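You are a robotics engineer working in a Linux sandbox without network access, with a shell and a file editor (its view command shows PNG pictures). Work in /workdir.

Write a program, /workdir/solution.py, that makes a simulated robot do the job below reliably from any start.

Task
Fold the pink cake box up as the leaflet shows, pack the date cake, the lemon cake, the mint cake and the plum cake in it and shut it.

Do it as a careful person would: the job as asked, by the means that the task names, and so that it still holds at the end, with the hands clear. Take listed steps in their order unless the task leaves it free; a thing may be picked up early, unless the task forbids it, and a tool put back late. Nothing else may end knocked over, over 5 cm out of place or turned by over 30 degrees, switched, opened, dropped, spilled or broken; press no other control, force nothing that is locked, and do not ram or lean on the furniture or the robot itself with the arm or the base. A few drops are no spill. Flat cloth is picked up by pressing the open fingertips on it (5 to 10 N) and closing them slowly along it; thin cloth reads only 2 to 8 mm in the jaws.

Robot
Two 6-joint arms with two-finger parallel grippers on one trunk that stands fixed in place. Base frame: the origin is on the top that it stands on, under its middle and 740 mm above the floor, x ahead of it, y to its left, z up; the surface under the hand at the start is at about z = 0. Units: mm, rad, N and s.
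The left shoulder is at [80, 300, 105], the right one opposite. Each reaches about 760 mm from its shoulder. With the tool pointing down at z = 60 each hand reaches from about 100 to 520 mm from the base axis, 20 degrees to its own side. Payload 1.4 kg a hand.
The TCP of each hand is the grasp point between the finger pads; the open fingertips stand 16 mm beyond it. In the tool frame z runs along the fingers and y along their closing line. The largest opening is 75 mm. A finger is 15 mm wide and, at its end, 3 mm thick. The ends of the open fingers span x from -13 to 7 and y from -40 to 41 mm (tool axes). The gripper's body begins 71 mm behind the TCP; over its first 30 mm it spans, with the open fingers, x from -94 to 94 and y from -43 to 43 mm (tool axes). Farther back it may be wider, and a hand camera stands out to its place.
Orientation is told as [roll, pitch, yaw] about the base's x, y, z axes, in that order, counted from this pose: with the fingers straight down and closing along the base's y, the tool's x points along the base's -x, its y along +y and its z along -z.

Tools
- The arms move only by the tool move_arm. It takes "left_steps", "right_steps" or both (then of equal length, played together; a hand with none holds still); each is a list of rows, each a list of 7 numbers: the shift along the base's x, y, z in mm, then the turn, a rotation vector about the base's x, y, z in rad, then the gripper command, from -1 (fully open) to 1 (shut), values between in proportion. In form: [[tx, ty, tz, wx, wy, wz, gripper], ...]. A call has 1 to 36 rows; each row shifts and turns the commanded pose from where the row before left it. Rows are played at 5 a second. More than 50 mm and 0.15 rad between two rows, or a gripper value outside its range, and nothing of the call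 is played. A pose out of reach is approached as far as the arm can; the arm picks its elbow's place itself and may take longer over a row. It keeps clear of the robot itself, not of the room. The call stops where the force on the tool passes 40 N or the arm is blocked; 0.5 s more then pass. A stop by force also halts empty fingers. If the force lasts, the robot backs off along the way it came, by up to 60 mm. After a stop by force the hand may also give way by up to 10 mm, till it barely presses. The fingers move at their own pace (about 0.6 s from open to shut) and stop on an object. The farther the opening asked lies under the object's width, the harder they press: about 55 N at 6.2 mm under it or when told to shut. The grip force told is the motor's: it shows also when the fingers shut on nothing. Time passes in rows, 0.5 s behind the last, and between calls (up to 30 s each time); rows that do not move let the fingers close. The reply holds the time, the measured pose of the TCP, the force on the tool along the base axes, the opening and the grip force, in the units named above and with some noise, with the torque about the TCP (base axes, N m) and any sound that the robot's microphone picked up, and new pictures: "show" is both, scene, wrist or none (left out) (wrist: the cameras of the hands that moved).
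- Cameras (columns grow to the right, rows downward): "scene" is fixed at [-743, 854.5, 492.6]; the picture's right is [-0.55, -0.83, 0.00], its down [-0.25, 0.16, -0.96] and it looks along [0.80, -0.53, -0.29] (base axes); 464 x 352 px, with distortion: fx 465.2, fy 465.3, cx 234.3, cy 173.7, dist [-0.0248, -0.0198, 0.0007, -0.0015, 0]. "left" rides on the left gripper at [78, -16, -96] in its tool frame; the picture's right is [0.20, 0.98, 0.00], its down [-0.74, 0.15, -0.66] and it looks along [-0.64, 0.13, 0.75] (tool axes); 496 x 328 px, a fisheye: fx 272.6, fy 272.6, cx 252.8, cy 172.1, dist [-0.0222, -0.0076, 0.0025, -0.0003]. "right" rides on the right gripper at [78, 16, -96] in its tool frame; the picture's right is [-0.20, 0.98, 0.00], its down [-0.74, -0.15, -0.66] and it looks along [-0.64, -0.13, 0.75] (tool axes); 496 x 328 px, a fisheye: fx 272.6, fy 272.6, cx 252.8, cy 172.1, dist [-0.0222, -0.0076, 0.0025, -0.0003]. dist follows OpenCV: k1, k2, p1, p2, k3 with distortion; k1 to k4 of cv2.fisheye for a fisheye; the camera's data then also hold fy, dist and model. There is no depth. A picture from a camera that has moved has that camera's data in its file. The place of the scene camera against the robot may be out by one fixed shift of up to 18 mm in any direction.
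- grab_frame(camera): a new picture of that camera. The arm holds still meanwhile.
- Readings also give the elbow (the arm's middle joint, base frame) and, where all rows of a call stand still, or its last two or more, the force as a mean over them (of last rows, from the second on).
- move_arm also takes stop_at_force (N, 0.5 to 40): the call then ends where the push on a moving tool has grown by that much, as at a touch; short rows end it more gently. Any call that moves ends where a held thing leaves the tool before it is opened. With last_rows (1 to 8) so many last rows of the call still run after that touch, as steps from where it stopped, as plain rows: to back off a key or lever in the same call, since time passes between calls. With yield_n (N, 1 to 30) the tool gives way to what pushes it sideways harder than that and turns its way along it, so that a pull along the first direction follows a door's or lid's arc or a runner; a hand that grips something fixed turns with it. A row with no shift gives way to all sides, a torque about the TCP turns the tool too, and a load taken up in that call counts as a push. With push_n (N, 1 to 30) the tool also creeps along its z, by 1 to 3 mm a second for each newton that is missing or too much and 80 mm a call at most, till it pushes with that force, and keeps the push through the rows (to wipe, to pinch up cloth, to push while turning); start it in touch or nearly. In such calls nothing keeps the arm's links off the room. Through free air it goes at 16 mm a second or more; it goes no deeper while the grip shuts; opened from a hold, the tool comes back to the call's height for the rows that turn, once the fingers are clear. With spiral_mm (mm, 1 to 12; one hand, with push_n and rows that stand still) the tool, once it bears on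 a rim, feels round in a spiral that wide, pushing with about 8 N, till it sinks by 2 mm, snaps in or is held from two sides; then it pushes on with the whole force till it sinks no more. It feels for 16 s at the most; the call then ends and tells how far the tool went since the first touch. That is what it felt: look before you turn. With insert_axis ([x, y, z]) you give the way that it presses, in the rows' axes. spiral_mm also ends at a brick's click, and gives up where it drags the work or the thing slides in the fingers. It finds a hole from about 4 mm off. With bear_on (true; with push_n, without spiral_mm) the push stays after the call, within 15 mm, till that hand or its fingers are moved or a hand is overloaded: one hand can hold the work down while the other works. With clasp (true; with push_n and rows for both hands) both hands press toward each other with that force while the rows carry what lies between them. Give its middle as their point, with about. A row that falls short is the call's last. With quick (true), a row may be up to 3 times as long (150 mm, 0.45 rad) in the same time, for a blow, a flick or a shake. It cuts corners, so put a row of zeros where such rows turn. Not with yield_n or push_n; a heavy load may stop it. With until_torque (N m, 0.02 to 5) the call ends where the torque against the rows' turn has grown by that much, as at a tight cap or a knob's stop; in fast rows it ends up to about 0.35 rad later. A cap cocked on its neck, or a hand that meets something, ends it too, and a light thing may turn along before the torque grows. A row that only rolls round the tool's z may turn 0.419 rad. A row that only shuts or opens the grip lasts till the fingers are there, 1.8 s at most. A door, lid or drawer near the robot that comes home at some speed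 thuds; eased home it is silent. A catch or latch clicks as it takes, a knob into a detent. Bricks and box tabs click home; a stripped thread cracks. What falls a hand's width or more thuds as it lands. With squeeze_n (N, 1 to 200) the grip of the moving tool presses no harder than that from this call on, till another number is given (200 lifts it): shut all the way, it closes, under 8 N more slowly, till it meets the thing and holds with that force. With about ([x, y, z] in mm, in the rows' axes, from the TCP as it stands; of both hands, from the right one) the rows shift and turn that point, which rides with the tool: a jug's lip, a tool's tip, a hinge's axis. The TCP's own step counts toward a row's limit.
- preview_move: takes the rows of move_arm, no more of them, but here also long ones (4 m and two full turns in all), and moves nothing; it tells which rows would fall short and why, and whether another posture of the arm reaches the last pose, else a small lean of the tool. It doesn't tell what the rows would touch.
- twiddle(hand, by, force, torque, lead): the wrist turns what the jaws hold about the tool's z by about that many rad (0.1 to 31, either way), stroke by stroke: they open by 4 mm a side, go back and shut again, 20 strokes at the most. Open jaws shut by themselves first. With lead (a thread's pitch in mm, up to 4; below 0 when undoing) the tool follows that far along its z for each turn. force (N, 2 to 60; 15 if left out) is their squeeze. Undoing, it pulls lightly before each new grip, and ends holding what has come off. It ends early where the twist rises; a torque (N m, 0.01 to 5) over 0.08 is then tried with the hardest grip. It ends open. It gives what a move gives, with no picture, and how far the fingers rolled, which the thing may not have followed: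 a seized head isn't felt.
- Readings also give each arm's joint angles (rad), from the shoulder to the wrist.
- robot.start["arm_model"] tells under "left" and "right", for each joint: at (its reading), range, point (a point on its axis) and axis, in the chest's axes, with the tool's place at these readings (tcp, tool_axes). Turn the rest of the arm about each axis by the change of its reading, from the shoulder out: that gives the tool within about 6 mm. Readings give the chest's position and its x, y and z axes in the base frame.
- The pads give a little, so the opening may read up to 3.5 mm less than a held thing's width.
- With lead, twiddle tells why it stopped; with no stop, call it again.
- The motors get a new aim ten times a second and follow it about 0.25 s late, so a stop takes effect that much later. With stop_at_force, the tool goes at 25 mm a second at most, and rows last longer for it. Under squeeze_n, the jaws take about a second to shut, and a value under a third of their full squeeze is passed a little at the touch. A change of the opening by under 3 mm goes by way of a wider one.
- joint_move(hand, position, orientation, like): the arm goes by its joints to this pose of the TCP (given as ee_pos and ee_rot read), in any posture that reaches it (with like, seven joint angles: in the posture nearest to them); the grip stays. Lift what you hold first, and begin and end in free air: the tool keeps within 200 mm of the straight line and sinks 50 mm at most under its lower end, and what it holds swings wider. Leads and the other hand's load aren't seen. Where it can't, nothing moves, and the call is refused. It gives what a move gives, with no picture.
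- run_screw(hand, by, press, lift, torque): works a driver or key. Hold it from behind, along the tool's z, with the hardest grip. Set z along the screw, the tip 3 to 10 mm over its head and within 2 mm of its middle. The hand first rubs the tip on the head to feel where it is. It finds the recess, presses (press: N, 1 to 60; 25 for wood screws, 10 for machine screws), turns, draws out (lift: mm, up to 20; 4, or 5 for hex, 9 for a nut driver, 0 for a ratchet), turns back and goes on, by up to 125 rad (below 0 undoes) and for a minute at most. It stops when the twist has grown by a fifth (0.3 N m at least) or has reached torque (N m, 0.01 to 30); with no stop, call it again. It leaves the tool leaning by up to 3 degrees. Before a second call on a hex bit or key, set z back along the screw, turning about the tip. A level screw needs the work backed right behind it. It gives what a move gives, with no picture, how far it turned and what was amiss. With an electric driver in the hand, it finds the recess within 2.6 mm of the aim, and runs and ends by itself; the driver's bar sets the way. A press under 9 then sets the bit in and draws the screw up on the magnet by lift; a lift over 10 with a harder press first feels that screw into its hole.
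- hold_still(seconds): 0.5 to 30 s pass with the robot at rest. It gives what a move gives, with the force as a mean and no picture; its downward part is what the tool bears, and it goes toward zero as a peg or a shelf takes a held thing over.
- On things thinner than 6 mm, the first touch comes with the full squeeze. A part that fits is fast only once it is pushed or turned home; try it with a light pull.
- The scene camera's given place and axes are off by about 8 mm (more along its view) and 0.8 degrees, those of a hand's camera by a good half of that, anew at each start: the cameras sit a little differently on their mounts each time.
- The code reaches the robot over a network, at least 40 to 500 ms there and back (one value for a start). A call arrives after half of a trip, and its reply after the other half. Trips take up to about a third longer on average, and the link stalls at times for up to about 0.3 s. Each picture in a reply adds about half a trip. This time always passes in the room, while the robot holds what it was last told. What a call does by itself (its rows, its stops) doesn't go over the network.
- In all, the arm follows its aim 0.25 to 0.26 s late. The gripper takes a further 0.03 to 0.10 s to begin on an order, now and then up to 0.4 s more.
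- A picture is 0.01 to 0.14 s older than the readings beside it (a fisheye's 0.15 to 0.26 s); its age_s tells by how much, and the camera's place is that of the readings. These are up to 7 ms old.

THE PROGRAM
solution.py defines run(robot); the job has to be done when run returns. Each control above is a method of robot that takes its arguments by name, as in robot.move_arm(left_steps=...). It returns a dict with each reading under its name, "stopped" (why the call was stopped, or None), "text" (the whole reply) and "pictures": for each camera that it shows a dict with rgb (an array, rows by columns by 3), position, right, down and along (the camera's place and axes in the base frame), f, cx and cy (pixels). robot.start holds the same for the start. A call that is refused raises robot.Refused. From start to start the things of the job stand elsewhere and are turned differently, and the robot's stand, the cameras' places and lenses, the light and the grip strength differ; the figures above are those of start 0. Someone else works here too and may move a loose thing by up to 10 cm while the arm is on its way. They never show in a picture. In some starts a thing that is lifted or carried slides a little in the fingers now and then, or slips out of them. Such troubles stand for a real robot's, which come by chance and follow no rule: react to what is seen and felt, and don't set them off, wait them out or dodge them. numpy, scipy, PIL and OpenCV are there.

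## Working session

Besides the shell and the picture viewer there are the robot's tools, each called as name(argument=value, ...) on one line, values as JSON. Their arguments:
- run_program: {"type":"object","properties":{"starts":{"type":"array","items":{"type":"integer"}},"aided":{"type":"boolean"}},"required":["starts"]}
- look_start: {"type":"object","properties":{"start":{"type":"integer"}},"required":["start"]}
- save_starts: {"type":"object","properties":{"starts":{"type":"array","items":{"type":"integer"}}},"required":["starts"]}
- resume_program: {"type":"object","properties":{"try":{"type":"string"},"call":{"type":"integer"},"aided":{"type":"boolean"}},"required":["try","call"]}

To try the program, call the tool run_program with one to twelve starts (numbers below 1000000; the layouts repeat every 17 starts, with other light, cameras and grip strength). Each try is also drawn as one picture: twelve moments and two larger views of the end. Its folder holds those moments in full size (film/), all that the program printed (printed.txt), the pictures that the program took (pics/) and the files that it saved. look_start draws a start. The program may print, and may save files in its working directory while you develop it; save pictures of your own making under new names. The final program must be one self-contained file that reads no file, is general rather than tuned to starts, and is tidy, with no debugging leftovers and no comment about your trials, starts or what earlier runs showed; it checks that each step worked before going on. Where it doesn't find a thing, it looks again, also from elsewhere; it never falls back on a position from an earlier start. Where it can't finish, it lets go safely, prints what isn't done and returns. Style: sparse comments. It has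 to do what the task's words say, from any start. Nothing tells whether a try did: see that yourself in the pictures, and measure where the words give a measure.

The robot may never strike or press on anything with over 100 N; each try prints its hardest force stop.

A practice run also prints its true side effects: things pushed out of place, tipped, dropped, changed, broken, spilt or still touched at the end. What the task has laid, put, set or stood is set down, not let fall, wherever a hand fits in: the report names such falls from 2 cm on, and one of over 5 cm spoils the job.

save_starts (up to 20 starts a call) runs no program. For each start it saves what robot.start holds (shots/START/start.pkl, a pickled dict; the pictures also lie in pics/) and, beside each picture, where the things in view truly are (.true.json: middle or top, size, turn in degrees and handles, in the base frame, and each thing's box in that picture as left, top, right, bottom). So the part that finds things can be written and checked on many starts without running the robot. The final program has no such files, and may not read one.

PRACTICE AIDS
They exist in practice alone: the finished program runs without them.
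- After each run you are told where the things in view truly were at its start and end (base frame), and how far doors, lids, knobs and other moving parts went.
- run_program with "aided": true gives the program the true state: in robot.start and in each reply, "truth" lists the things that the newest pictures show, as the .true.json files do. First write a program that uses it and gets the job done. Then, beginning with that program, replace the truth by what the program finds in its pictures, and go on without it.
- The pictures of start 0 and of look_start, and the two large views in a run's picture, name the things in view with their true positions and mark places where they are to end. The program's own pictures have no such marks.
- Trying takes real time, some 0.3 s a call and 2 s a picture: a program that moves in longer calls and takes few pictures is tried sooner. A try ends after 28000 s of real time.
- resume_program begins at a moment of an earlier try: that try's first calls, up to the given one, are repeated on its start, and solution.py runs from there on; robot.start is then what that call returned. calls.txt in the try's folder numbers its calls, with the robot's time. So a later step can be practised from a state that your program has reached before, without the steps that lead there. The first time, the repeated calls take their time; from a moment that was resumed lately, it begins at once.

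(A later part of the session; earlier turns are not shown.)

run_program(starts=[0,2,4,5,10,12,13,14,20,16,33,32], aided=true)

```text
start 0: the program ran to its end; ended at 1458 s after 482 calls; force stops 0; side effects: none; picture: runs/122_start0/film.png
truly, at the start (base frame, mm): pink cake box middle [216.0, 151.0, 2.0], turned 114.0 degrees; date cake middle [523.0, 265.0, 20.0], turned -136.0 degrees; lemon cake middle [455.0, 206.0, 20.0], turned -140.0 degrees; mint cake middle [513.0, 138.0, 20.0], turned -136.0 degrees; plum cake middle [582.0, 196.0, 20.0], turned -148.0 degrees; pink cake box inner wall middle [366.0, 219.0, 2.0], turned to 0.0 degrees (shut 90.0, open 0.0); cake box leaflet middle [375.0, -181.0, 133.0], turned 167.0 degrees; pink cake box wall top middle [342.0, 208.0, 2.0], turned to -0.0 degrees (shut 90.0, open 0.0); pink cake box right front ear middle [275.0, 294.0, 2.0], turned to -0.0 degrees (shut 90.0, open 0.0); pink cake box front wall middle [317.0, 197.0, 2.0], turned to -0.0 degrees (shut 90.0, open 0.0); cake board middle [518.0, 201.0, 5.0], turned -140.0 degrees; pink cake box left front ear middle [362.0, 102.0, 2.0], turned to -0.0 degrees (shut 90.0, open 0.0); pink cake box right side middle [172.0, 248.0, 2.0], turned to 0.0 degrees (shut 90.0, open 0.0); pink cake box left side middle [259.0, 55.0, 2.0], turned to 0.0 degrees (shut 90.0, open 0.0); pink cake box right back ear middle [72.0, 202.0, 2.0], turned to 0.0 degrees (shut 90.0, open 0.0); pink cake box left back ear middle [159.0, 10.0, 2.0], turned to 0.0 degrees (shut 90.0, open 0.0)
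truly, at the end (base frame, mm): pink cake box middle [386.0, 63.0, 2.0], turned 41.0 degrees; mint cake middle [379.0, 23.0, 14.0], turned 40.0 degrees; plum cake middle [341.0, 72.0, 14.0], turned 42.0 degrees; pink cake box lid middle [382.0, 68.0, 46.0], turned to 94.6 degrees (shut 90.0, open 0.0); pink cake box back wall middle [329.0, 129.0, 26.0], turned to 87.7 degrees (shut 90.0, open 0.0); pink cake box left back ear middle [290.0, 90.0, 26.0], turned to 89.7 degrees (shut 90.0, open 0.0); pink cake box left lid wing middle [328.0, 19.0, 28.0], turned to 102.2 degrees (shut 90.0, open 0.0); pink cake box left side middle [324.0, 10.0, 26.0], turned to 89.6 degrees (shut 90.0, open 0.0); pink cake box right side middle [448.0, 116.0, 26.0], turned to 89.6 degrees (shut 90.0, open 0.0); pink cake box wall top middle [441.0, 0.0, 50.0], turned to 86.0 degrees (shut 90.0, open 0.0); pink cake box lid flap middle [435.0, 6.0, 24.0], turned to 85.2 degrees (shut 90.0, open 0.0); pink cake box inner wall middle [438.0, 2.0, 26.0], turned to 93.1 degrees (shut 90.0, open 0.0); pink cake box front wall middle [443.0, -3.0, 26.0], turned to 89.4 degrees (shut 90.0, open 0.0); pink cake box left front ear middle [401.0, -35.0, 26.0], turned to 89.6 degrees (shut 90.0, open 0.0); cake board middle [518.0, 201.0, 5.0], turned -140.0 degrees; cake box leaflet middle [376.0, -181.0, 133.0], turned 168.0 degrees
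truly, parts that move: pink cake box inner wall turns from 90 (shut) to 0 (open) degrees: 0 at the start, -1 to 110.1 on the way, 93.1 at the end; pink cake box wall top turns from 90 (shut) to 0 (open) degrees: -0 at the start, -0.2 to 98.2 on the way, 86 at the end; pink cake box right front ear turns from 90 (shut) to 0 (open) degrees: -0 at the start, -0 to 124.3 on the way, 89.6 at the end; pink cake box front wall turns from 90 (shut) to 0 (open) degrees: -0 at the start, -4 to 91.9 on the way, 89.4 at the end; pink cake box left front ear turns from 90 (shut) to 0 (open) degrees: -0 at the start, -8.9 to 124.5 on the way, 89.6 at the end; pink cake box right side turns from 90 (shut) to 0 (open) degrees: 0 at the start, 0 to 132.4 on the way, 89.6 at the end; pink cake box left side turns from 90 (shut) to 0 (open) degrees: 0 at the start, 0 to 138.9 on the way, 89.6 at the end; pink cake box right back ear turns from 90 (shut) to 0 (open) degrees: 0 at the start, -0.7 to 151 on the way, 89.7 at the end

start 2: the program ran to its end; ended at 1412 s after 471 calls; force stops 0; side effects: none; picture: runs/122_start2/film.png
truly, at the start (base frame, mm): pink cake box middle [257.0, 213.0, 2.0], turned 95.0 degrees; date cake middle [646.0, 188.0, 20.0], turned -128.0 degrees; pink cake box inside top [255.0, 212.0, 3.0], turned 95.0 degrees; lemon cake middle [587.0, 121.0, 20.0], turned -132.0 degrees; mint cake middle [654.0, 61.0, 20.0], turned -128.0 degrees; plum cake middle [714.0, 129.0, 20.0], turned -140.0 degrees; pink cake box right front ear middle [359.0, 328.0, 2.0], turned to -0.0 degrees (shut 90.0, open 0.0); pink cake box wall top middle [394.0, 226.0, 2.0], turned to -0.0 degrees (shut 90.0, open 0.0); pink cake box inner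 wall middle [421.0, 228.0, 2.0], turned to 0.0 degrees (shut 90.0, open 0.0); pink cake box front wall middle [367.0, 223.0, 2.0], turned to -0.0 degrees (shut 90.0, open 0.0); pink cake box right side middle [247.0, 318.0, 2.0], turned to 0.0 degrees (shut 90.0, open 0.0); cake box leaflet middle [503.0, -147.0, 133.0], turned 176.0 degrees; pink cake box left front ear middle [379.0, 118.0, 2.0], turned to -0.0 degrees (shut 90.0, open 0.0); pink cake box left side middle [267.0, 107.0, 2.0], turned to 0.0 degrees (shut 90.0, open 0.0); pink cake box right back ear middle [137.0, 307.0, 2.0], turned to 0.0 degrees (shut 90.0, open 0.0); pink cake box back wall middle [147.0, 202.0, 2.0], turned to -0.0 degrees (shut 90.0, open 0.0)
truly, at the end (base frame, mm): pink cake box middle [363.0, 102.0, 2.0], turned 119.0 degrees; pink cake box inside top [362.0, 101.0, 3.0], turned 119.0 degrees; pink cake box right front ear middle [411.0, 189.0, 26.0], turned to 89.6 degrees (shut 90.0, open 0.0); pink cake box back wall middle [287.0, 60.0, 26.0], turned to 87.6 degrees (shut 90.0, open 0.0); pink cake box right side middle [324.0, 174.0, 26.0], turned to 89.6 degrees (shut 90.0, open 0.0); pink cake box right lid wing middle [324.0, 164.0, 28.0], turned to 102.0 degrees (shut 90.0, open 0.0); pink cake box wall top middle [436.0, 143.0, 50.0], turned to 88.5 degrees (shut 90.0, open 0.0); pink cake box front wall middle [439.0, 145.0, 26.0], turned to 89.4 degrees (shut 90.0, open 0.0); pink cake box inner wall middle [433.0, 141.0, 26.0], turned to 90.7 degrees (shut 90.0, open 0.0); pink cake box lid flap middle [429.0, 139.0, 24.0], turned to 85.2 degrees (shut 90.0, open 0.0); pink cake box lid middle [357.0, 99.0, 46.0], turned to 94.5 degrees (shut 90.0, open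 0.0); pink cake box left side middle [403.0, 31.0, 26.0], turned to 89.6 degrees (shut 90.0, open 0.0); cake box leaflet middle [503.0, -147.0, 133.0], turned 176.0 degrees; cake board middle [650.0, 125.0, 5.0], turned -132.0 degrees
truly, parts that move: pink cake box right front ear turns from 90 (shut) to 0 (open) degrees: -0 at the start, -0 to 124.7 on the way, 89.6 at the end; pink cake box wall top turns from 90 (shut) to 0 (open) degrees: -0 at the start, -0.3 to 98.6 on the way, 88.5 at the end; pink cake box inner wall turns from 90 (shut) to 0 (open) degrees: 0 at the start, -1 to 111.6 on the way, 90.7 at the end; pink cake box front wall turns from 90 (shut) to 0 (open) degrees: -0 at the start, -2.4 to 90.5 on the way, 89.4 at the end; pink cake box right side turns from 90 (shut) to 0 (open) degrees: 0 at the start, 0 to 132.5 on the way, 89.6 at the end; pink cake box left front ear turns from 90 (shut) to 0 (open) degrees: -0 at the start, -9.6 to 124.5 on the way, 89.6 at the end; pink cake box left side turns from 90 (shut) to 0 (open) degrees: 0 at the start, 0 to 139.2 on the way, 89.6 at the end; pink cake box right back ear turns from 90 (shut) to 0 (open) degrees: 0 at the start, 0 to 163.7 on the way, 89.6 at the end

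start 4: the program ran to its end; ended at 854 s after 327 calls; force stops 0; side effects: none; picture: runs/122_start4/film.png
truly, at the start (base frame, mm): pink cake box middle [244.0, 221.0, 2.0], turned 113.0 degrees; date cake middle [619.0, 128.0, 20.0], turned -176.0 degrees; pink cake box inside top [243.0, 221.0, 3.0], turned 113.0 degrees; lemon cake middle [529.0, 128.0, 20.0], turned 180.0 degrees; mint cake middle [529.0, 38.0, 20.0], turned -176.0 degrees; plum cake middle [619.0, 38.0, 20.0], turned 172.0 degrees; pink cake box inner wall middle [396.0, 286.0, 2.0], turned to 0.0 degrees (shut 90.0, open 0.0); pink cake box wall top middle [371.0, 276.0, 2.0], turned to -0.0 degrees (shut 90.0, open 0.0); pink cake box front wall middle [346.0, 265.0, 2.0], turned to -0.0 degrees (shut 90.0, open 0.0); pink cake box right front ear middle [306.0, 363.0, 2.0], turned to -0.0 degrees (shut 90.0, open 0.0); pink cake box left front ear middle [389.0, 169.0, 2.0], turned to -0.0 degrees (shut 90.0, open 0.0); pink cake box right side middle [203.0, 319.0, 2.0], turned to 0.0 degrees (shut 90.0, open 0.0); pink cake box left side middle [286.0, 124.0, 2.0], turned to 0.0 degrees (shut 90.0, open 0.0); cake box leaflet middle [605.0, -155.0, 133.0], turned 177.0 degrees; cake board middle [574.0, 83.0, 5.0], turned 180.0 degrees; pink cake box back wall middle [142.0, 178.0, 2.0], turned to -0.0 degrees (shut 90.0, open 0.0)
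truly, at the end (base frame, mm): pink cake box middle [328.0, 200.0, 2.0], turned 131.0 degrees; date cake middle [619.0, 128.0, 20.0], turned -176.0 degrees; lemon cake middle [529.0, 128.0, 20.0], turned 180.0 degrees; mint cake middle [529.0, 38.0, 20.0], turned -176.0 degrees; plum cake middle [619.0, 38.0, 20.0], turned 172.0 degrees; pink cake box lid middle [165.0, 57.0, 2.0], turned to 0.0 degrees (shut 90.0, open 0.0); pink cake box lid flap middle [89.0, -9.0, 2.0], turned to 0.2 degrees (shut 90.0, open 0.0); pink cake box right lid wing middle [100.0, 127.0, 2.0], turned to 1.4 degrees (shut 90.0, open 0.0); pink cake box left lid wing middle [226.0, -16.0, 2.0], turned to 0.5 degrees (shut 90.0, open 0.0); pink cake box back wall middle [244.0, 127.0, 2.0], turned to -0.1 degrees (shut 90.0, open 0.0); pink cake box right back ear middle [230.0, 188.0, 26.0], turned to 95.1 degrees (shut 90.0, open 0.0); pink cake box left back ear middle [301.0, 104.0, 26.0], turned to 88.5 degrees (shut 90.0, open 0.0); pink cake box right side middle [273.0, 262.0, 26.0], turned to 88.9 degrees (shut 90.0, open 0.0); pink cake box left side middle [382.0, 139.0, 26.0], turned to 88.9 degrees (shut 90.0, open 0.0); pink cake box wall top middle [390.0, 255.0, 50.0], turned to 84.1 degrees (shut 90.0, open 0.0); pink cake box inner wall middle [387.0, 253.0, 27.0], turned to 95.0 degrees (shut 90.0, open 0.0)
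truly, parts that move: pink cake box inner wall turns from 90 (shut) to 0 (open) degrees: 0 at the start, -0.5 to 110.2 on the way, 95 at the end; pink cake box wall top turns from 90 (shut) to 0 (open) degrees: -0 at the start, -0 to 97 on the way, 84.1 at the end; pink cake box front wall turns from 90 (shut) to 0 (open) degrees: -0 at the start, -0 to 90 on the way, 89.4 at the end; pink cake box right front ear turns from 90 (shut) to 0 (open) degrees: -0 at the start, -1.4 to 125.5 on the way, 89.6 at the end; pink cake box left front ear turns from 90 (shut) to 0 (open) degrees: -0 at the start, -2.1 to 124.8 on the way, 89.6 at the end; pink cake box right side turns from 90 (shut) to 0 (open) degrees: 0 at the start, 0 to 135 on the way, 88.9 at the end; pink cake box left side turns from 90 (shut) to 0 (open) degrees: 0 at the start, 0 to 135.4 on the way, 88.9 at the end; pink cake box back wall turns from 90 (shut) to 0 (open) degrees: -0 at the start, -2.3 to 3.9 on the way, -0.1 at the end

start 5: the program ran to its end; ended at 1297 s after 446 calls; force stops 0; side effects: none; picture: runs/122_start5/film.png
truly, at the start (base frame, mm): pink cake box middle [365.0, 193.0, 2.0], turned 60.0 degrees; date cake middle [601.0, 187.0, 20.0], turned -45.0 degrees; pink cake box inside top [363.0, 194.0, 3.0], turned 60.0 degrees; lemon cake middle [660.0, 119.0, 20.0], turned -49.0 degrees; mint cake middle [728.0, 178.0, 20.0], turned -45.0 degrees; plum cake middle [669.0, 246.0, 20.0], turned -57.0 degrees; pink cake box right side middle [418.0, 285.0, 2.0], turned to 0.0 degrees (shut 90.0, open 0.0); pink cake box right back ear middle [322.0, 340.0, 2.0], turned to 0.0 degrees (shut 90.0, open 0.0); pink cake box back wall middle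 [269.0, 249.0, 2.0], turned to -0.0 degrees (shut 90.0, open 0.0); pink cake box right front ear middle [515.0, 228.0, 2.0], turned to -0.0 degrees (shut 90.0, open 0.0); pink cake box front wall middle [461.0, 138.0, 2.0], turned to -0.0 degrees (shut 90.0, open 0.0); cake box leaflet middle [539.0, -149.0, 133.0], turned 177.0 degrees; pink cake box right lid wing middle [223.0, 386.0, 2.0], turned to 0.0 degrees (shut 90.0, open 0.0); pink cake box wall top middle [484.0, 124.0, 2.0], turned to -0.0 degrees (shut 90.0, open 0.0); pink cake box left side middle [312.0, 102.0, 2.0], turned to -0.0 degrees (shut 90.0, open 0.0); pink cake box lid middle [178.0, 301.0, 2.0], turned to 0.0 degrees (shut 90.0, open 0.0)
truly, at the end (base frame, mm): pink cake box middle [382.0, 109.0, 2.0], turned 106.0 degrees; date cake middle [404.0, 151.0, 14.0], turned -75.0 degrees; pink cake box left back ear middle [316.0, 33.0, 26.0], turned to 89.5 degrees (shut 90.0, open 0.0); pink cake box back wall middle [297.0, 85.0, 26.0], turned to 87.4 degrees (shut 90.0, open 0.0); pink cake box right side middle [359.0, 187.0, 26.0], turned to 89.2 degrees (shut 90.0, open 0.0); pink cake box right lid wing middle [357.0, 182.0, 31.0], turned to 90.1 degrees (shut 90.0, open 0.0); pink cake box right front ear middle [447.0, 182.0, 26.0], turned to 89.6 degrees (shut 90.0, open 0.0); pink cake box left lid wing middle [398.0, 36.0, 31.0], turned to 97.0 degrees (shut 90.0, open 0.0); pink cake box left side middle [404.0, 30.0, 26.0], turned to 89.2 degrees (shut 90.0, open 0.0); pink cake box lid middle [375.0, 107.0, 49.0], turned to 92.7 degrees (shut 90.0, open 0.0); pink cake box wall top middle [462.0, 132.0, 50.0], turned to 87.2 degrees (shut 90.0, open 0.0); pink cake box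 lid flap middle [454.0, 129.0, 30.0], turned to 86.9 degrees (shut 90.0, open 0.0); pink cake box inner wall middle [458.0, 131.0, 26.0], turned to 91.9 degrees (shut 90.0, open 0.0); pink cake box front wall middle [465.0, 133.0, 26.0], turned to 89.4 degrees (shut 90.0, open 0.0); cake box leaflet middle [539.0, -149.0, 133.0], turned 177.0 degrees; cake board middle [665.0, 182.0, 5.0], turned -49.0 degrees
truly, parts that move: pink cake box right side turns from 90 (shut) to 0 (open) degrees: 0 at the start, 0 to 132.6 on the way, 89.2 at the end; pink cake box right back ear turns from 90 (shut) to 0 (open) degrees: 0 at the start, 0 to 161.9 on the way, 89.5 at the end; pink cake box back wall turns from 90 (shut) to 0 (open) degrees: -0 at the start, -2.2 to 90.5 on the way, 87.4 at the end; pink cake box right front ear turns from 90 (shut) to 0 (open) degrees: -0 at the start, -0 to 124.9 on the way, 89.6 at the end; pink cake box front wall turns from 90 (shut) to 0 (open) degrees: -0 at the start, -3.3 to 90.6 on the way, 89.4 at the end; pink cake box right lid wing turns from 90 (shut) to 0 (open) degrees: 0 at the start, 0 to 156.1 on the way, 90.1 at the end; pink cake box wall top turns from 90 (shut) to 0 (open) degrees: -0 at the start, -0.1 to 98.4 on the way, 87.2 at the end; pink cake box left side turns from 90 (shut) to 0 (open) degrees: -0 at the start, -0 to 135.7 on the way, 89.2 at the end

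start 10: the program ran to its end; ended at 1552 s after 504 calls; force stops 0; side effects: none; picture: runs/122_start10/film.png
truly, at the start (base frame, mm): pink cake box middle [259.0, 211.0, 2.0], turned 121.0 degrees; date cake middle [610.0, 227.0, 20.0], turned -121.0 degrees; pink cake box inside top [258.0, 210.0, 3.0], turned 121.0 degrees; lemon cake middle [558.0, 154.0, 20.0], turned -125.0 degrees; mint cake middle [632.0, 102.0, 20.0], turned -121.0 degrees; plum cake middle [684.0, 175.0, 20.0], turned -133.0 degrees; pink cake box inner wall middle [401.0, 295.0, 2.0], turned to 0.0 degrees (shut 90.0, open 0.0); pink cake box wall top middle [378.0, 282.0, 2.0], turned to -0.0 degrees (shut 90.0, open 0.0); pink cake box front wall middle [355.0, 268.0, 2.0], turned to -0.0 degrees (shut 90.0, open 0.0); cake box leaflet middle [446.0, -161.0, 133.0], turned 176.0 degrees; pink cake box right front ear middle [302.0, 359.0, 2.0], turned to -0.0 degrees (shut 90.0, open 0.0); pink cake box left front ear middle [410.0, 178.0, 2.0], turned to -0.0 degrees (shut 90.0, open 0.0); pink cake box right side middle [205.0, 302.0, 2.0], turned to 0.0 degrees (shut 90.0, open 0.0); pink cake box left side middle [313.0, 120.0, 2.0], turned to 0.0 degrees (shut 90.0, open 0.0); cake board middle [621.0, 165.0, 5.0], turned -125.0 degrees; pink cake box back wall middle [164.0, 155.0, 2.0], turned to -0.0 degrees (shut 90.0, open 0.0)
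truly, at the end (base frame, mm): pink cake box middle [375.0, 253.0, 2.0], turned 137.0 degrees; pink cake box inside top [374.0, 252.0, 3.0], turned 137.0 degrees; pink cake box wall top middle [432.0, 314.0, 50.0], turned to 87.7 degrees (shut 90.0, open 0.0); pink cake box right front ear middle [393.0, 350.0, 26.0], turned to 89.6 degrees (shut 90.0, open 0.0); pink cake box front wall middle [434.0, 317.0, 26.0], turned to 89.4 degrees (shut 90.0, open 0.0); pink cake box inner wall middle [429.0, 312.0, 26.0], turned to 91.4 degrees (shut 90.0, open 0.0); pink cake box lid flap middle [426.0, 308.0, 23.0], turned to 85.9 degrees (shut 90.0, open 0.0); pink cake box right side middle [315.0, 309.0, 26.0], turned to 89.6 degrees (shut 90.0, open 0.0); pink cake box right lid wing middle [316.0, 302.0, 28.0], turned to 92.9 degrees (shut 90.0, open 0.0); pink cake box lid middle [370.0, 249.0, 46.0], turned to 94.0 degrees (shut 90.0, open 0.0); pink cake box left lid wing middle [427.0, 199.0, 28.0], turned to 94.4 degrees (shut 90.0, open 0.0); pink cake box left side middle [434.0, 198.0, 26.0], turned to 89.5 degrees (shut 90.0, open 0.0); pink cake box right back ear middle [278.0, 230.0, 26.0], turned to 89.8 degrees (shut 90.0, open 0.0); pink cake box back wall middle [315.0, 190.0, 26.0], turned to 88.3 degrees (shut 90.0, open 0.0); cake box leaflet middle [447.0, -161.0, 133.0], turned 176.0 degrees; cake board middle [621.0, 165.0, 5.0], turned -125.0 degrees
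truly, parts that move: pink cake box inner wall turns from 90 (shut) to 0 (open) degrees: 0 at the start, -0.9 to 103.1 on the way, 91.4 at the end; pink cake box wall top turns from 90 (shut) to 0 (open) degrees: -0 at the start, -0 to 98.2 on the way, 87.7 at the end; pink cake box front wall turns from 90 (shut) to 0 (open) degrees: -0 at the start, -0 to 90.5 on the way, 89.4 at the end; pink cake box right front ear turns from 90 (shut) to 0 (open) degrees: -0 at the start, -4.4 to 124.8 on the way, 89.6 at the end; pink cake box left front ear turns from 90 (shut) to 0 (open) degrees: -0 at the start, -24.9 to 124.9 on the way, 89.6 at the end; pink cake box right side turns from 90 (shut) to 0 (open) degrees: 0 at the start, 0 to 136.6 on the way, 89.6 at the end; pink cake box left side turns from 90 (shut) to 0 (open) degrees: 0 at the start, 0 to 145.2 on the way, 89.5 at the end; pink cake box back wall turns from 90 (shut) to 0 (open) degrees: -0 at the start, -2.4 to 90.5 on the way, 88.3 at the end

start 12: the program ran to its end; ended at 1321 s after 405 calls; force stops 0; side effects: none; picture: runs/122_start12/film.png
truly, at the start (base frame, mm): pink cake box middle [307.0, 170.0, 2.0], turned 53.0 degrees; date cake middle [594.0, 312.0, 20.0], turned -103.0 degrees; pink cake box inside top [305.0, 171.0, 3.0], turned 53.0 degrees; lemon cake middle [567.0, 226.0, 20.0], turned -107.0 degrees; mint cake middle [653.0, 199.0, 20.0], turned -103.0 degrees; plum cake middle [680.0, 285.0, 20.0], turned -115.0 degrees; pink cake box right side middle [371.0, 254.0, 2.0], turned to 0.0 degrees (shut 90.0, open 0.0); pink cake box right back ear middle [283.0, 321.0, 2.0], turned to 0.0 degrees (shut 90.0, open 0.0); pink cake box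 right front ear middle [460.0, 186.0, 2.0], turned to -0.0 degrees (shut 90.0, open 0.0); cake box leaflet middle [559.0, -163.0, 133.0], turned 174.0 degrees; pink cake box back wall middle [219.0, 237.0, 2.0], turned to -0.0 degrees (shut 90.0, open 0.0); pink cake box front wall middle [395.0, 103.0, 2.0], turned to -0.0 degrees (shut 90.0, open 0.0); pink cake box wall top middle [417.0, 87.0, 2.0], turned to -0.0 degrees (shut 90.0, open 0.0); pink cake box right lid wing middle [190.0, 379.0, 2.0], turned to 0.0 degrees (shut 90.0, open 0.0); pink cake box inner wall middle [438.0, 70.0, 2.0], turned to 0.0 degrees (shut 90.0, open 0.0); cake board middle [623.0, 256.0, 5.0], turned -107.0 degrees
truly, at the end (base frame, mm): pink cake box middle [297.0, 82.0, 2.0], turned 113.0 degrees; date cake middle [594.0, 312.0, 20.0], turned -103.0 degrees; pink cake box inside top [295.0, 82.0, 3.0], turned 113.0 degrees; lemon cake middle [567.0, 226.0, 20.0], turned -107.0 degrees; mint cake middle [653.0, 199.0, 20.0], turned -103.0 degrees; plum cake middle [680.0, 285.0, 20.0], turned -115.0 degrees; pink cake box inner wall middle [384.0, 120.0, 53.0], turned to 59.9 degrees (shut 90.0, open 0.0); pink cake box left back ear middle [246.0, -3.0, 29.0], turned to 95.4 degrees (shut 90.0, open 0.0); pink cake box wall top middle [405.0, 129.0, 41.0], turned to 48.9 degrees (shut 90.0, open 0.0); pink cake box left front ear middle [401.0, 65.0, 30.0], turned to 79.3 degrees (shut 90.0, open 0.0); pink cake box front wall middle [391.0, 123.0, 20.0], turned to 49.0 degrees (shut 90.0, open 0.0); pink cake box right front ear middle [356.0, 170.0, 30.0], turned to 79.3 degrees (shut 90.0, open 0.0); pink cake box left side middle [331.0, 4.0, 25.0], turned to 80.8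 degrees (shut 90.0, open 0.0); pink cake box back wall middle [195.0, 39.0, 2.0], turned to 0.0 degrees (shut 90.0, open 0.0); pink cake box right side middle [263.0, 161.0, 25.0], turned to 80.8 degrees (shut 90.0, open 0.0); pink cake box right back ear middle [200.0, 105.0, 29.0], turned to 95.1 degrees (shut 90.0, open 0.0)
truly, parts that move: pink cake box right side turns from 90 (shut) to 0 (open) degrees: 0 at the start, 0 to 133.6 on the way, 80.8 at the end; pink cake box right back ear turns from 90 (shut) to 0 (open) degrees: 0 at the start, -0.1 to 162.2 on the way, 95.1 at the end; pink cake box right front ear turns from 90 (shut) to 0 (open) degrees: -0 at the start, -0 to 124.2 on the way, 79.3 at the end; pink cake box back wall turns from 90 (shut) to 0 (open) degrees: -0 at the start, -0.4 to 1.7 on the way, 0 at the end; pink cake box front wall turns from 90 (shut) to 0 (open) degrees: -0 at the start, -3.5 to 91.3 on the way, 49 at the end; pink cake box wall top turns from 90 (shut) to 0 (open) degrees: -0 at the start, -0.3 to 97.6 on the way, 48.9 at the end; pink cake box right lid wing turns from 90 (shut) to 0 (open) degrees: 0 at the start, 0 to 0.1 on the way, 0.1 at the end; pink cake box inner wall turns from 90 (shut) to 0 (open) degrees: 0 at the start, -0.9 to 110.6 on the way, 59.9 at the end

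start 13: the program ran to its end; ended at 1699 s after 597 calls; force stops 0; side effects: cake box lid is still touched; picture: runs/122_start13/film.png
truly, at the start (base frame, mm): pink cake box middle [282.0, -128.0, 2.0], turned 26.0 degrees; date cake middle [620.0, -426.0, 20.0], turned -172.0 degrees; pink cake box inside top [281.0, -127.0, 3.0], turned 26.0 degrees; lemon cake middle [530.0, -432.0, 20.0], turned -176.0 degrees; mint cake middle [537.0, -522.0, 20.0], turned -172.0 degrees; plum cake middle [626.0, -516.0, 20.0], turned 176.0 degrees; pink cake box inner wall middle [355.0, -276.0, 2.0], turned to 0.0 degrees (shut 90.0, open 0.0); pink cake box wall top middle [343.0, -252.0, 2.0], turned to -0.0 degrees (shut 90.0, open 0.0); pink cake box front wall middle [331.0, -227.0, 2.0], turned to -0.0 degrees (shut 90.0, open 0.0); pink cake box right front ear middle [427.0, -182.0, 2.0], turned to -0.0 degrees (shut 90.0, open 0.0); pink cake box left front ear middle [238.0, -276.0, 2.0], turned to -0.0 degrees (shut 90.0, open 0.0); pink cake box right side middle [377.0, -81.0, 2.0], turned to 0.0 degrees (shut 90.0, open 0.0); pink cake box right lid wing middle [270.0, 111.0, 2.0], turned to 0.0 degrees (shut 90.0, open 0.0); pink cake box left side middle [187.0, -175.0, 2.0], turned to 0.0 degrees (shut 90.0, open 0.0); cake board middle [578.0, -474.0, 5.0], turned -176.0 degrees; pink cake box right back ear middle [327.0, 18.0, 2.0], turned to 0.0 degrees (shut 90.0, open 0.0)
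truly, at the end (base frame, mm): pink cake box middle [240.0, -165.0, 2.0], turned 30.0 degrees; mint cake middle [233.0, -206.0, 14.0], turned 33.0 degrees; pink cake box lid middle [236.0, -158.0, 63.0], turned to 83.0 degrees (shut 90.0, open 0.0); pink cake box back wall middle [196.0, -89.0, 26.0], turned to 87.4 degrees (shut 90.0, open 0.0); pink cake box lid flap middle [283.0, -240.0, 63.0], turned to 53.9 degrees (shut 90.0, open 0.0); pink cake box left back ear middle [151.0, -120.0, 26.0], turned to 89.4 degrees (shut 90.0, open 0.0); pink cake box wall top middle [282.0, -238.0, 50.0], turned to 83.1 degrees (shut 90.0, open 0.0); pink cake box right lid wing middle [306.0, -125.0, 45.0], turned to 87.4 degrees (shut 90.0, open 0.0); pink cake box left lid wing middle [174.0, -201.0, 45.0], turned to 97.4 degrees (shut 90.0, open 0.0); pink cake box front wall middle [283.0, -240.0, 26.0], turned to 89.4 degrees (shut 90.0, open 0.0); pink cake box right side middle [311.0, -124.0, 26.0], turned to 88.8 degrees (shut 90.0, open 0.0); pink cake box left front ear middle [236.0, -264.0, 26.0], turned to 89.6 degrees (shut 90.0, open 0.0); pink cake box left side middle [169.0, -206.0, 26.0], turned to 88.9 degrees (shut 90.0, open 0.0); cake box leaflet middle [245.0, -598.0, 133.0], turned 114.0 degrees; cake board middle [562.0, -440.0, 5.0], turned 170.0 degrees
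truly, parts that move: pink cake box inner wall turns from 90 (shut) to 0 (open) degrees: 0 at the start, -0.9 to 104.7 on the way, 96 at the end; pink cake box wall top turns from 90 (shut) to 0 (open) degrees: -0 at the start, -0.3 to 98.5 on the way, 83.1 at the end; pink cake box front wall turns from 90 (shut) to 0 (open) degrees: -0 at the start, -8.2 to 90.6 on the way, 89.4 at the end; pink cake box right front ear turns from 90 (shut) to 0 (open) degrees: -0 at the start, -2.5 to 124 on the way, 89.6 at the end; pink cake box left front ear turns from 90 (shut) to 0 (open) degrees: -0 at the start, -2.8 to 124.5 on the way, 89.6 at the end; pink cake box right side turns from 90 (shut) to 0 (open) degrees: 0 at the start, 0 to 135.6 on the way, 88.8 at the end; pink cake box right lid wing turns from 90 (shut) to 0 (open) degrees: 0 at the start, 0 to 149.7 on the way, 87.4 at the end; pink cake box left side turns from 90 (shut) to 0 (open) degrees: 0 at the start, 0 to 135.8 on the way, 88.9 at the end

start 14: the program ran to its end; ended at 1284 s after 465 calls; force stops 0; side effects: none; picture: runs/122_start14/film.png
truly, at the start (base frame, mm): pink cake box middle [296.0, 135.0, 2.0], turned 127.0 degrees; date cake middle [734.0, 243.0, 20.0], turned 161.0 degrees; pink cake box inside top [294.0, 134.0, 3.0], turned 127.0 degrees; lemon cake middle [651.0, 278.0, 20.0], turned 157.0 degrees; mint cake middle [616.0, 195.0, 20.0], turned 161.0 degrees; plum cake middle [699.0, 160.0, 20.0], turned 149.0 degrees; pink cake box inner wall middle [428.0, 234.0, 2.0], turned to 0.0 degrees (shut 90.0, open 0.0); pink cake box right front ear middle [322.0, 287.0, 2.0], turned to -0.0 degrees (shut 90.0, open 0.0); pink cake box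 wall top middle [406.0, 218.0, 2.0], turned to -0.0 degrees (shut 90.0, open 0.0); pink cake box front wall middle [384.0, 202.0, 2.0], turned to -0.0 degrees (shut 90.0, open 0.0); pink cake box right side middle [232.0, 220.0, 2.0], turned to 0.0 degrees (shut 90.0, open 0.0); pink cake box left front ear middle [449.0, 118.0, 2.0], turned to -0.0 degrees (shut 90.0, open 0.0); cake box leaflet middle [608.0, -163.0, 133.0], turned -170.0 degrees; pink cake box left side middle [359.0, 51.0, 2.0], turned to 0.0 degrees (shut 90.0, open 0.0); cake board middle [675.0, 219.0, 5.0], turned 157.0 degrees; pink cake box right back ear middle [144.0, 153.0, 2.0], turned to 0.0 degrees (shut 90.0, open 0.0)
truly, at the end (base frame, mm): pink cake box middle [381.0, 135.0, 2.0], turned 129.0 degrees; pink cake box right front ear middle [412.0, 228.0, 26.0], turned to 89.6 degrees (shut 90.0, open 0.0); pink cake box wall top middle [445.0, 188.0, 50.0], turned to 89.0 degrees (shut 90.0, open 0.0); pink cake box right side middle [329.0, 198.0, 26.0], turned to 89.6 degrees (shut 90.0, open 0.0); pink cake box front wall middle [448.0, 190.0, 26.0], turned to 89.4 degrees (shut 90.0, open 0.0); pink cake box right lid wing middle [331.0, 189.0, 28.0], turned to 101.5 degrees (shut 90.0, open 0.0); pink cake box inner wall middle [442.0, 185.0, 26.0], turned to 90.1 degrees (shut 90.0, open 0.0); pink cake box back wall middle [313.0, 79.0, 26.0], turned to 87.6 degrees (shut 90.0, open 0.0); pink cake box lid middle [375.0, 130.0, 46.0], turned to 94.7 degrees (shut 90.0, open 0.0); pink cake box left side middle [432.0, 72.0, 26.0], turned to 89.6 degrees (shut 90.0, open 0.0); cake board middle [675.0, 219.0, 5.0], turned 157.0 degrees; cake box leaflet middle [602.0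, -153.0, 133.0], turned -172.0 degrees; tea chest lid middle [275.0, -46.0, -282.0], turned to 104.0 degrees (shut 0.0, open 104.0)
truly, parts that move: pink cake box inner wall turns from 90 (shut) to 0 (open) degrees: 0 at the start, 0 to 106.6 on the way, 90.1 at the end; pink cake box right front ear turns from 90 (shut) to 0 (open) degrees: -0 at the start, -43.4 to 124.5 on the way, 89.6 at the end; pink cake box wall top turns from 90 (shut) to 0 (open) degrees: -0 at the start, -0.1 to 98.2 on the way, 89 at the end; pink cake box front wall turns from 90 (shut) to 0 (open) degrees: -0 at the start, -5.1 to 90.5 on the way, 89.4 at the end; pink cake box right side turns from 90 (shut) to 0 (open) degrees: 0 at the start, 0 to 151.2 on the way, 89.6 at the end; pink cake box left front ear turns from 90 (shut) to 0 (open) degrees: -0 at the start, -1.1 to 124.8 on the way, 89.6 at the end; pink cake box left side turns from 90 (shut) to 0 (open) degrees: 0 at the start, 0 to 134.8 on the way, 89.6 at the end; pink cake box right back ear turns from 90 (shut) to 0 (open) degrees: 0 at the start, -46.8 to 162.9 on the way, 89.6 at the end

start 20: the program ran to its end; ended at 1095 s after 430 calls; force stops 1, the hardest at 40 N; side effects: none; picture: runs/122_start20/film.png
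truly, at the start (base frame, mm): pink cake box middle [346.0, -94.0, 2.0], turned 36.0 degrees; date cake middle [527.0, -320.0, 20.0], turned -72.0 degrees; pink cake box inside top [345.0, -92.0, 3.0], turned 36.0 degrees; lemon cake middle [549.0, -407.0, 20.0], turned -76.0 degrees; mint cake middle [636.0, -386.0, 20.0], turned -72.0 degrees; plum cake middle [615.0, -299.0, 20.0], turned -84.0 degrees; pink cake box right lid wing middle [295.0, 140.0, 2.0], turned to 0.0 degrees (shut 90.0, open 0.0); cake box leaflet middle [311.0, -592.0, 133.0], turned 129.0 degrees; pink cake box right back ear middle [367.0, 57.0, 2.0], turned to 0.0 degrees (shut 90.0, open 0.0); pink cake box lid flap middle [160.0, 163.0, 2.0], turned to 0.0 degrees (shut 90.0, open 0.0); pink cake box lid middle [219.0, 81.0, 2.0], turned to -0.0 degrees (shut 90.0, open 0.0); pink cake box back wall middle [281.0, -4.0, 2.0], turned to -0.0 degrees (shut 90.0, open 0.0); pink cake box right side middle [432.0, -32.0, 2.0], turned to 0.0 degrees (shut 90.0, open 0.0); pink cake box left lid wing middle [140.0, 28.0, 2.0], turned to 0.0 degrees (shut 90.0, open 0.0); pink cake box left back ear middle [196.0, -66.0, 2.0], turned to 0.0 degrees (shut 90.0, open 0.0); pink cake box right front ear middle [497.0, -123.0, 2.0], turned to -0.0 degrees (shut 90.0, open 0.0)
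truly, at the end (base frame, mm): pink cake box middle [323.0, -94.0, 2.0], turned 27.0 degrees; pink cake box wall top middle [361.0, -168.0, 50.0], turned to 86.8 degrees (shut 90.0, open 0.0); pink cake box front wall middle [362.0, -171.0, 26.0], turned to 89.4 degrees (shut 90.0, open 0.0); pink cake box inner wall middle [359.0, -165.0, 26.0], turned to 92.4 degrees (shut 90.0, open 0.0); pink cake box back wall middle [283.0, -16.0, 26.0], turned to 87.6 degrees (shut 90.0, open 0.0); pink cake box lid flap middle [357.0, -161.0, 23.0], turned to 85.0 degrees (shut 90.0, open 0.0); pink cake box left side middle [250.0, -131.0, 26.0], turned to 89.8 degrees (shut 90.0, open 0.0); pink cake box left lid wing middle [256.0, -123.0, 28.0], turned to 102.4 degrees (shut 90.0, open 0.0); pink cake box lid middle [320.0, -88.0, 46.0], turned to 94.7 degrees (shut 90.0, open 0.0); pink cake box right side middle [396.0, -57.0, 26.0], turned to 89.6 degrees (shut 90.0, open 0.0); cake board middle [582.0, -353.0, 5.0], turned -76.0 degrees; cake box leaflet middle [311.0, -592.0, 133.0], turned 129.0 degrees
truly, parts that move: pink cake box right lid wing turns from 90 (shut) to 0 (open) degrees: 0 at the start, 0 to 163.6 on the way, 96.6 at the end; pink cake box right back ear turns from 90 (shut) to 0 (open) degrees: 0 at the start, -0.3 to 162.6 on the way, 89.6 at the end; pink cake box lid flap turns from 90 (shut) to 0 (open) degrees: 0 at the start, 0 to 131.4 on the way, 85 at the end; pink cake box lid turns from 90 (shut) to 0 (open) degrees: -0 at the start, -0.7 to 94.7 on the way, 94.7 at the end; pink cake box back wall turns from 90 (shut) to 0 (open) degrees: -0 at the start, -1.7 to 90.6 on the way, 87.6 at the end; pink cake box right side turns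 from 90 (shut) to 0 (open) degrees: 0 at the start, 0 to 134.3 on the way, 89.6 at the end; pink cake box left lid wing turns from 90 (shut) to 0 (open) degrees: 0 at the start, 0 to 172 on the way, 102.4 at the end; pink cake box left back ear turns from 90 (shut) to 0 (open) degrees: 0 at the start, -0.1 to 162.8 on the way, 89.4 at the end

start 16: the program ran to its end; ended at 343 s after 144 calls; force stops 0; side effects: none; picture: runs/122_start16/film.png
truly, at the start (base frame, mm): pink cake box middle [359.0, 147.0, 2.0], turned 102.0 degrees; date cake middle [735.0, 186.0, 20.0], turned -138.0 degrees; pink cake box inside top [357.0, 147.0, 3.0], turned 102.0 degrees; lemon cake middle [664.0, 131.0, 20.0], turned -142.0 degrees; mint cake middle [719.0, 60.0, 20.0], turned -138.0 degrees; plum cake middle [790.0, 115.0, 20.0], turned -150.0 degrees; pink cake box right front ear middle [447.0, 273.0, 2.0], turned to -0.0 degrees (shut 90.0, open 0.0); pink cake box right side middle [337.0, 251.0, 2.0], turned to 0.0 degrees (shut 90.0, open 0.0); pink cake box front wall middle [467.0, 169.0, 2.0], turned to -0.0 degrees (shut 90.0, open 0.0); pink cake box wall top middle [494.0, 175.0, 2.0], turned to -0.0 degrees (shut 90.0, open 0.0); pink cake box inner wall middle [520.0, 180.0, 2.0], turned to 0.0 degrees (shut 90.0, open 0.0); pink cake box right back ear middle [229.0, 228.0, 2.0], turned to 0.0 degrees (shut 90.0, open 0.0); cake box leaflet middle [597.0, -164.0, 133.0], turned 173.0 degrees; pink cake box back wall middle [250.0, 125.0, 2.0], turned to -0.0 degrees (shut 90.0, open 0.0); pink cake box left front ear middle [490.0, 66.0, 2.0], turned to -0.0 degrees (shut 90.0, open 0.0); pink cake box left side middle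 [380.0, 43.0, 2.0], turned to 0.0 degrees (shut 90.0, open 0.0)
truly, at the end (base frame, mm): pink cake box middle [358.0, 147.0, 2.0], turned 102.0 degrees; date cake middle [393.0, 114.0, 14.0], turned -76.0 degrees; pink cake box inside top [357.0, 147.0, 3.0], turned 102.0 degrees; lemon cake middle [383.0, 189.0, 14.0], turned -169.0 degrees; mint cake middle [334.0, 100.0, 14.0], turned -78.0 degrees; plum cake middle [755.0, 83.0, 20.0], turned 180.0 degrees; pink cake box right side middle [337.0, 250.0, 2.0], turned to 0.0 degrees (shut 90.0, open 0.0); pink cake box right front ear middle [447.0, 273.0, 2.0], turned to 0.0 degrees (shut 90.0, open 0.0); pink cake box left lid wing middle [163.0, 9.0, 2.0], turned to 0.0 degrees (shut 90.0, open 0.0); pink cake box front wall middle [467.0, 169.0, 2.0], turned to 0.0 degrees (shut 90.0, open 0.0); pink cake box wall top middle [494.0, 175.0, 2.0], turned to -0.0 degrees (shut 90.0, open 0.0); pink cake box right back ear middle [229.0, 228.0, 2.0], turned to 0.0 degrees (shut 90.0, open 0.0); pink cake box back wall middle [250.0, 125.0, 2.0], turned to 0.0 degrees (shut 90.0, open 0.0); pink cake box lid flap middle [48.0, 83.0, 2.0], turned to -0.0 degrees (shut 90.0, open 0.0); pink cake box inner wall middle [520.0, 180.0, 2.0], turned to -0.0 degrees (shut 90.0, open 0.0); pink cake box lid middle [147.0, 103.0, 2.0], turned to -0.0 degrees (shut 90.0, open 0.0)
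truly, parts that move: pink cake box right front ear turns from 90 (shut) to 0 (open) degrees: -0 at the start, -0 to -0 on the way, 0 at the end; pink cake box right side turns from 90 (shut) to 0 (open) degrees: 0 at the start, 0 to 0 on the way, 0 at the end; pink cake box front wall turns from 90 (shut) to 0 (open) degrees: -0 at the start, -0 to -0 on the way, 0 at the end; pink cake box wall top turns from 90 (shut) to 0 (open) degrees: -0 at the start, -0 to -0 on the way, -0 at the end; pink cake box inner wall turns from 90 (shut) to 0 (open) degrees: 0 at the start, 0 to 0 on the way, -0 at the end; pink cake box right back ear turns from 90 (shut) to 0 (open) degrees: 0 at the start, 0 to 0 on the way, 0 at the end; pink cake box back wall turns from 90 (shut) to 0 (open) degrees: -0 at the start, -0 to -0 on the way, 0 at the end; pink cake box left front ear turns from 90 (shut) to 0 (open) degrees: -0 at the start, -0 to -0 on the way, 0 at the end

start 33: the program ran to its end; ended at 429 s after 188 calls; force stops 0; side effects: none; picture: runs/122_start33/film.png
truly, at the start (base frame, mm): pink cake box middle [359.0, 147.0, 2.0], turned 102.0 degrees; date cake middle [735.0, 186.0, 20.0], turned -138.0 degrees; pink cake box inside top [357.0, 147.0, 3.0], turned 102.0 degrees; lemon cake middle [664.0, 131.0, 20.0], turned -142.0 degrees; mint cake middle [719.0, 60.0, 20.0], turned -138.0 degrees; plum cake middle [790.0, 115.0, 20.0], turned -150.0 degrees; pink cake box right front ear middle [447.0, 273.0, 2.0], turned to -0.0 degrees (shut 90.0, open 0.0); pink cake box right side middle [337.0, 251.0, 2.0], turned to 0.0 degrees (shut 90.0, open 0.0); pink cake box front wall middle [467.0, 169.0, 2.0], turned to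 -0.0 degrees (shut 90.0, open 0.0); pink cake box wall top middle [494.0, 175.0, 2.0], turned to -0.0 degrees (shut 90.0, open 0.0); pink cake box inner wall middle [520.0, 180.0, 2.0], turned to 0.0 degrees (shut 90.0, open 0.0); pink cake box right back ear middle [229.0, 228.0, 2.0], turned to 0.0 degrees (shut 90.0, open 0.0); cake box leaflet middle [597.0, -164.0, 133.0], turned 173.0 degrees; pink cake box back wall middle [250.0, 125.0, 2.0], turned to -0.0 degrees (shut 90.0, open 0.0); pink cake box left front ear middle [490.0, 66.0, 2.0], turned to -0.0 degrees (shut 90.0, open 0.0); pink cake box left side middle [380.0, 43.0, 2.0], turned to 0.0 degrees (shut 90.0, open 0.0)
truly, at the end (base frame, mm): pink cake box middle [350.0, 136.0, 2.0], turned 101.0 degrees; date cake middle [309.0, 166.0, 14.0], turned -170.0 degrees; pink cake box inside top [348.0, 136.0, 3.0], turned 101.0 degrees; lemon cake middle [372.0, 163.0, 14.0], turned -84.0 degrees; mint cake middle [694.0, 22.0, 20.0], turned -88.0 degrees; plum cake middle [760.0, 122.0, 20.0], turned -139.0 degrees; pink cake box right side middle [331.0, 240.0, 2.0], turned to 0.2 degrees (shut 90.0, open 0.0); pink cake box left back ear middle [261.0, 13.0, 2.0], turned to 0.1 degrees (shut 90.0, open 0.0); pink cake box right back ear middle [223.0, 220.0, 2.0], turned to 0.2 degrees (shut 90.0, open 0.0); pink cake box right front ear middle [441.0, 261.0, 2.0], turned to 0.0 degrees (shut 90.0, open 0.0); pink cake box front wall middle [459.0, 157.0, 2.0], turned to 0.1 degrees (shut 90.0, open 0.0); pink cake box back wall middle [241.0, 116.0, 2.0], turned to 0.0 degrees (shut 90.0, open 0.0); pink cake box wall top middle [486.0, 162.0, 2.0], turned to -0.0 degrees (shut 90.0, open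 0.0); pink cake box left side middle [369.0, 33.0, 2.0], turned to 0.2 degrees (shut 90.0, open 0.0); pink cake box left lid wing middle [152.0, 2.0, 2.0], turned to 0.2 degrees (shut 90.0, open 0.0); pink cake box inner wall middle [512.0, 167.0, 2.0], turned to -0.0 degrees (shut 90.0, open 0.0)
truly, parts that move: pink cake box right front ear turns from 90 (shut) to 0 (open) degrees: -0 at the start, -0 to -0 on the way, 0 at the end; pink cake box right side turns from 90 (shut) to 0 (open) degrees: 0 at the start, 0 to 0.2 on the way, 0.2 at the end; pink cake box front wall turns from 90 (shut) to 0 (open) degrees: -0 at the start, -0 to 0.1 on the way, 0.1 at the end; pink cake box wall top turns from 90 (shut) to 0 (open) degrees: -0 at the start, -0 to -0 on the way, -0 at the end; pink cake box inner wall turns from 90 (shut) to 0 (open) degrees: 0 at the start, 0 to 0 on the way, -0 at the end; pink cake box right back ear turns from 90 (shut) to 0 (open) degrees: 0 at the start, 0 to 0.2 on the way, 0.2 at the end; pink cake box back wall turns from 90 (shut) to 0 (open) degrees: -0 at the start, -0 to -0 on the way, 0 at the end; pink cake box left front ear turns from 90 (shut) to 0 (open) degrees: -0 at the start, -0 to -0 on the way, 0 at the end

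start 32: the program ran to its end; ended at 298 s after 126 calls; force stops 0; side effects: none; picture: runs/122_start32/film.png
truly, at the start (base frame, mm): pink cake box middle [299.0, 209.0, 2.0], turned 99.0 degrees; date cake middle [778.0, 272.0, 20.0], turned -173.0 degrees; pink cake box inside top [298.0, 209.0, 3.0], turned 99.0 degrees; lemon cake middle [688.0, 267.0, 20.0], turned -177.0 degrees; mint cake middle [692.0, 177.0, 20.0], turned -173.0 degrees; plum cake middle [782.0, 182.0, 20.0], turned 175.0 degrees; pink cake box right front ear middle [394.0, 331.0, 2.0], turned to -0.0 degrees (shut 90.0, open 0.0); pink cake box front wall middle [409.0, 226.0, 2.0], turned to -0.0 degrees (shut 90.0, open 0.0); pink cake box wall top middle [436.0, 231.0, 2.0], turned to -0.0 degrees (shut 90.0, open 0.0); pink cake box inner wall middle [462.0, 235.0, 2.0], turned to 0.0 degrees (shut 90.0, open 0.0); pink cake box right side middle [283.0, 313.0, 2.0], turned to 0.0 degrees (shut 90.0, open 0.0); pink cake box left front ear middle [427.0, 122.0, 2.0], turned to -0.0 degrees (shut 90.0, open 0.0); pink cake box left side middle [316.0, 105.0, 2.0], turned to 0.0 degrees (shut 90.0, open 0.0); pink cake box right back ear middle [174.0, 296.0, 2.0], turned to 0.0 degrees (shut 90.0, open 0.0); pink cake box back wall middle [190.0, 191.0, 2.0], turned to -0.0 degrees (shut 90.0, open 0.0); pink cake box left back ear middle [207.0, 87.0, 2.0], turned to 0.0 degrees (shut 90.0, open 0.0)
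truly, at the end (base frame, mm): pink cake box middle [299.0, 209.0, 2.0], turned 99.0 degrees; date cake middle [767.0, 233.0, 20.0], turned -175.0 degrees; pink cake box inside top [298.0, 209.0, 3.0], turned 99.0 degrees; lemon cake middle [331.0, 188.0, 14.0], turned 99.0 degrees; mint cake middle [322.0, 242.0, 14.0], turned 100.0 degrees; plum cake middle [782.0, 180.0, 20.0], turned 178.0 degrees; pink cake box right front ear middle [394.0, 331.0, 2.0], turned to 0.0 degrees (shut 90.0, open 0.0); pink cake box front wall middle [409.0, 226.0, 2.0], turned to 0.0 degrees (shut 90.0, open 0.0); pink cake box wall top middle [436.0, 231.0, 2.0], turned to -0.0 degrees (shut 90.0, open 0.0); pink cake box inner wall middle [462.0, 235.0, 2.0], turned to -0.0 degrees (shut 90.0, open 0.0); pink cake box right side middle [283.0, 313.0, 2.0], turned to 0.0 degrees (shut 90.0, open 0.0); pink cake box left front ear middle [427.0, 122.0, 2.0], turned to 0.0 degrees (shut 90.0, open 0.0); pink cake box left side middle [316.0, 105.0, 2.0], turned to 0.0 degrees (shut 90.0, open 0.0); pink cake box right back ear middle [174.0, 296.0, 2.0], turned to 0.0 degrees (shut 90.0, open 0.0); pink cake box back wall middle [190.0, 192.0, 2.0], turned to 0.0 degrees (shut 90.0, open 0.0); pink cake box left back ear middle [207.0, 87.0, 2.0], turned to 0.0 degrees (shut 90.0, open 0.0)
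truly, parts that move: pink cake box right front ear turns from 90 (shut) to 0 (open) degrees: -0 at the start, -0 to -0 on the way, 0 at the end; pink cake box front wall turns from 90 (shut) to 0 (open) degrees: -0 at the start, -0 to -0 on the way, 0 at the end; pink cake box wall top turns from 90 (shut) to 0 (open) degrees: -0 at the start, -0 to -0 on the way, -0 at the end; pink cake box inner wall turns from 90 (shut) to 0 (open) degrees: 0 at the start, 0 to 0 on the way, -0 at the end; pink cake box right side turns from 90 (shut) to 0 (open) degrees: 0 at the start, 0 to 0 on the way, 0 at the end; pink cake box left front ear turns from 90 (shut) to 0 (open) degrees: -0 at the start, -0 to -0 on the way, 0 at the end; pink cake box left side turns from 90 (shut) to 0 (open) degrees: 0 at the start, 0 to 0 on the way, 0 at the end; pink cake box right back ear turns from 90 (shut) to 0 (open) degrees: 0 at the start, 0 to 0 on the way, 0 at the end
```

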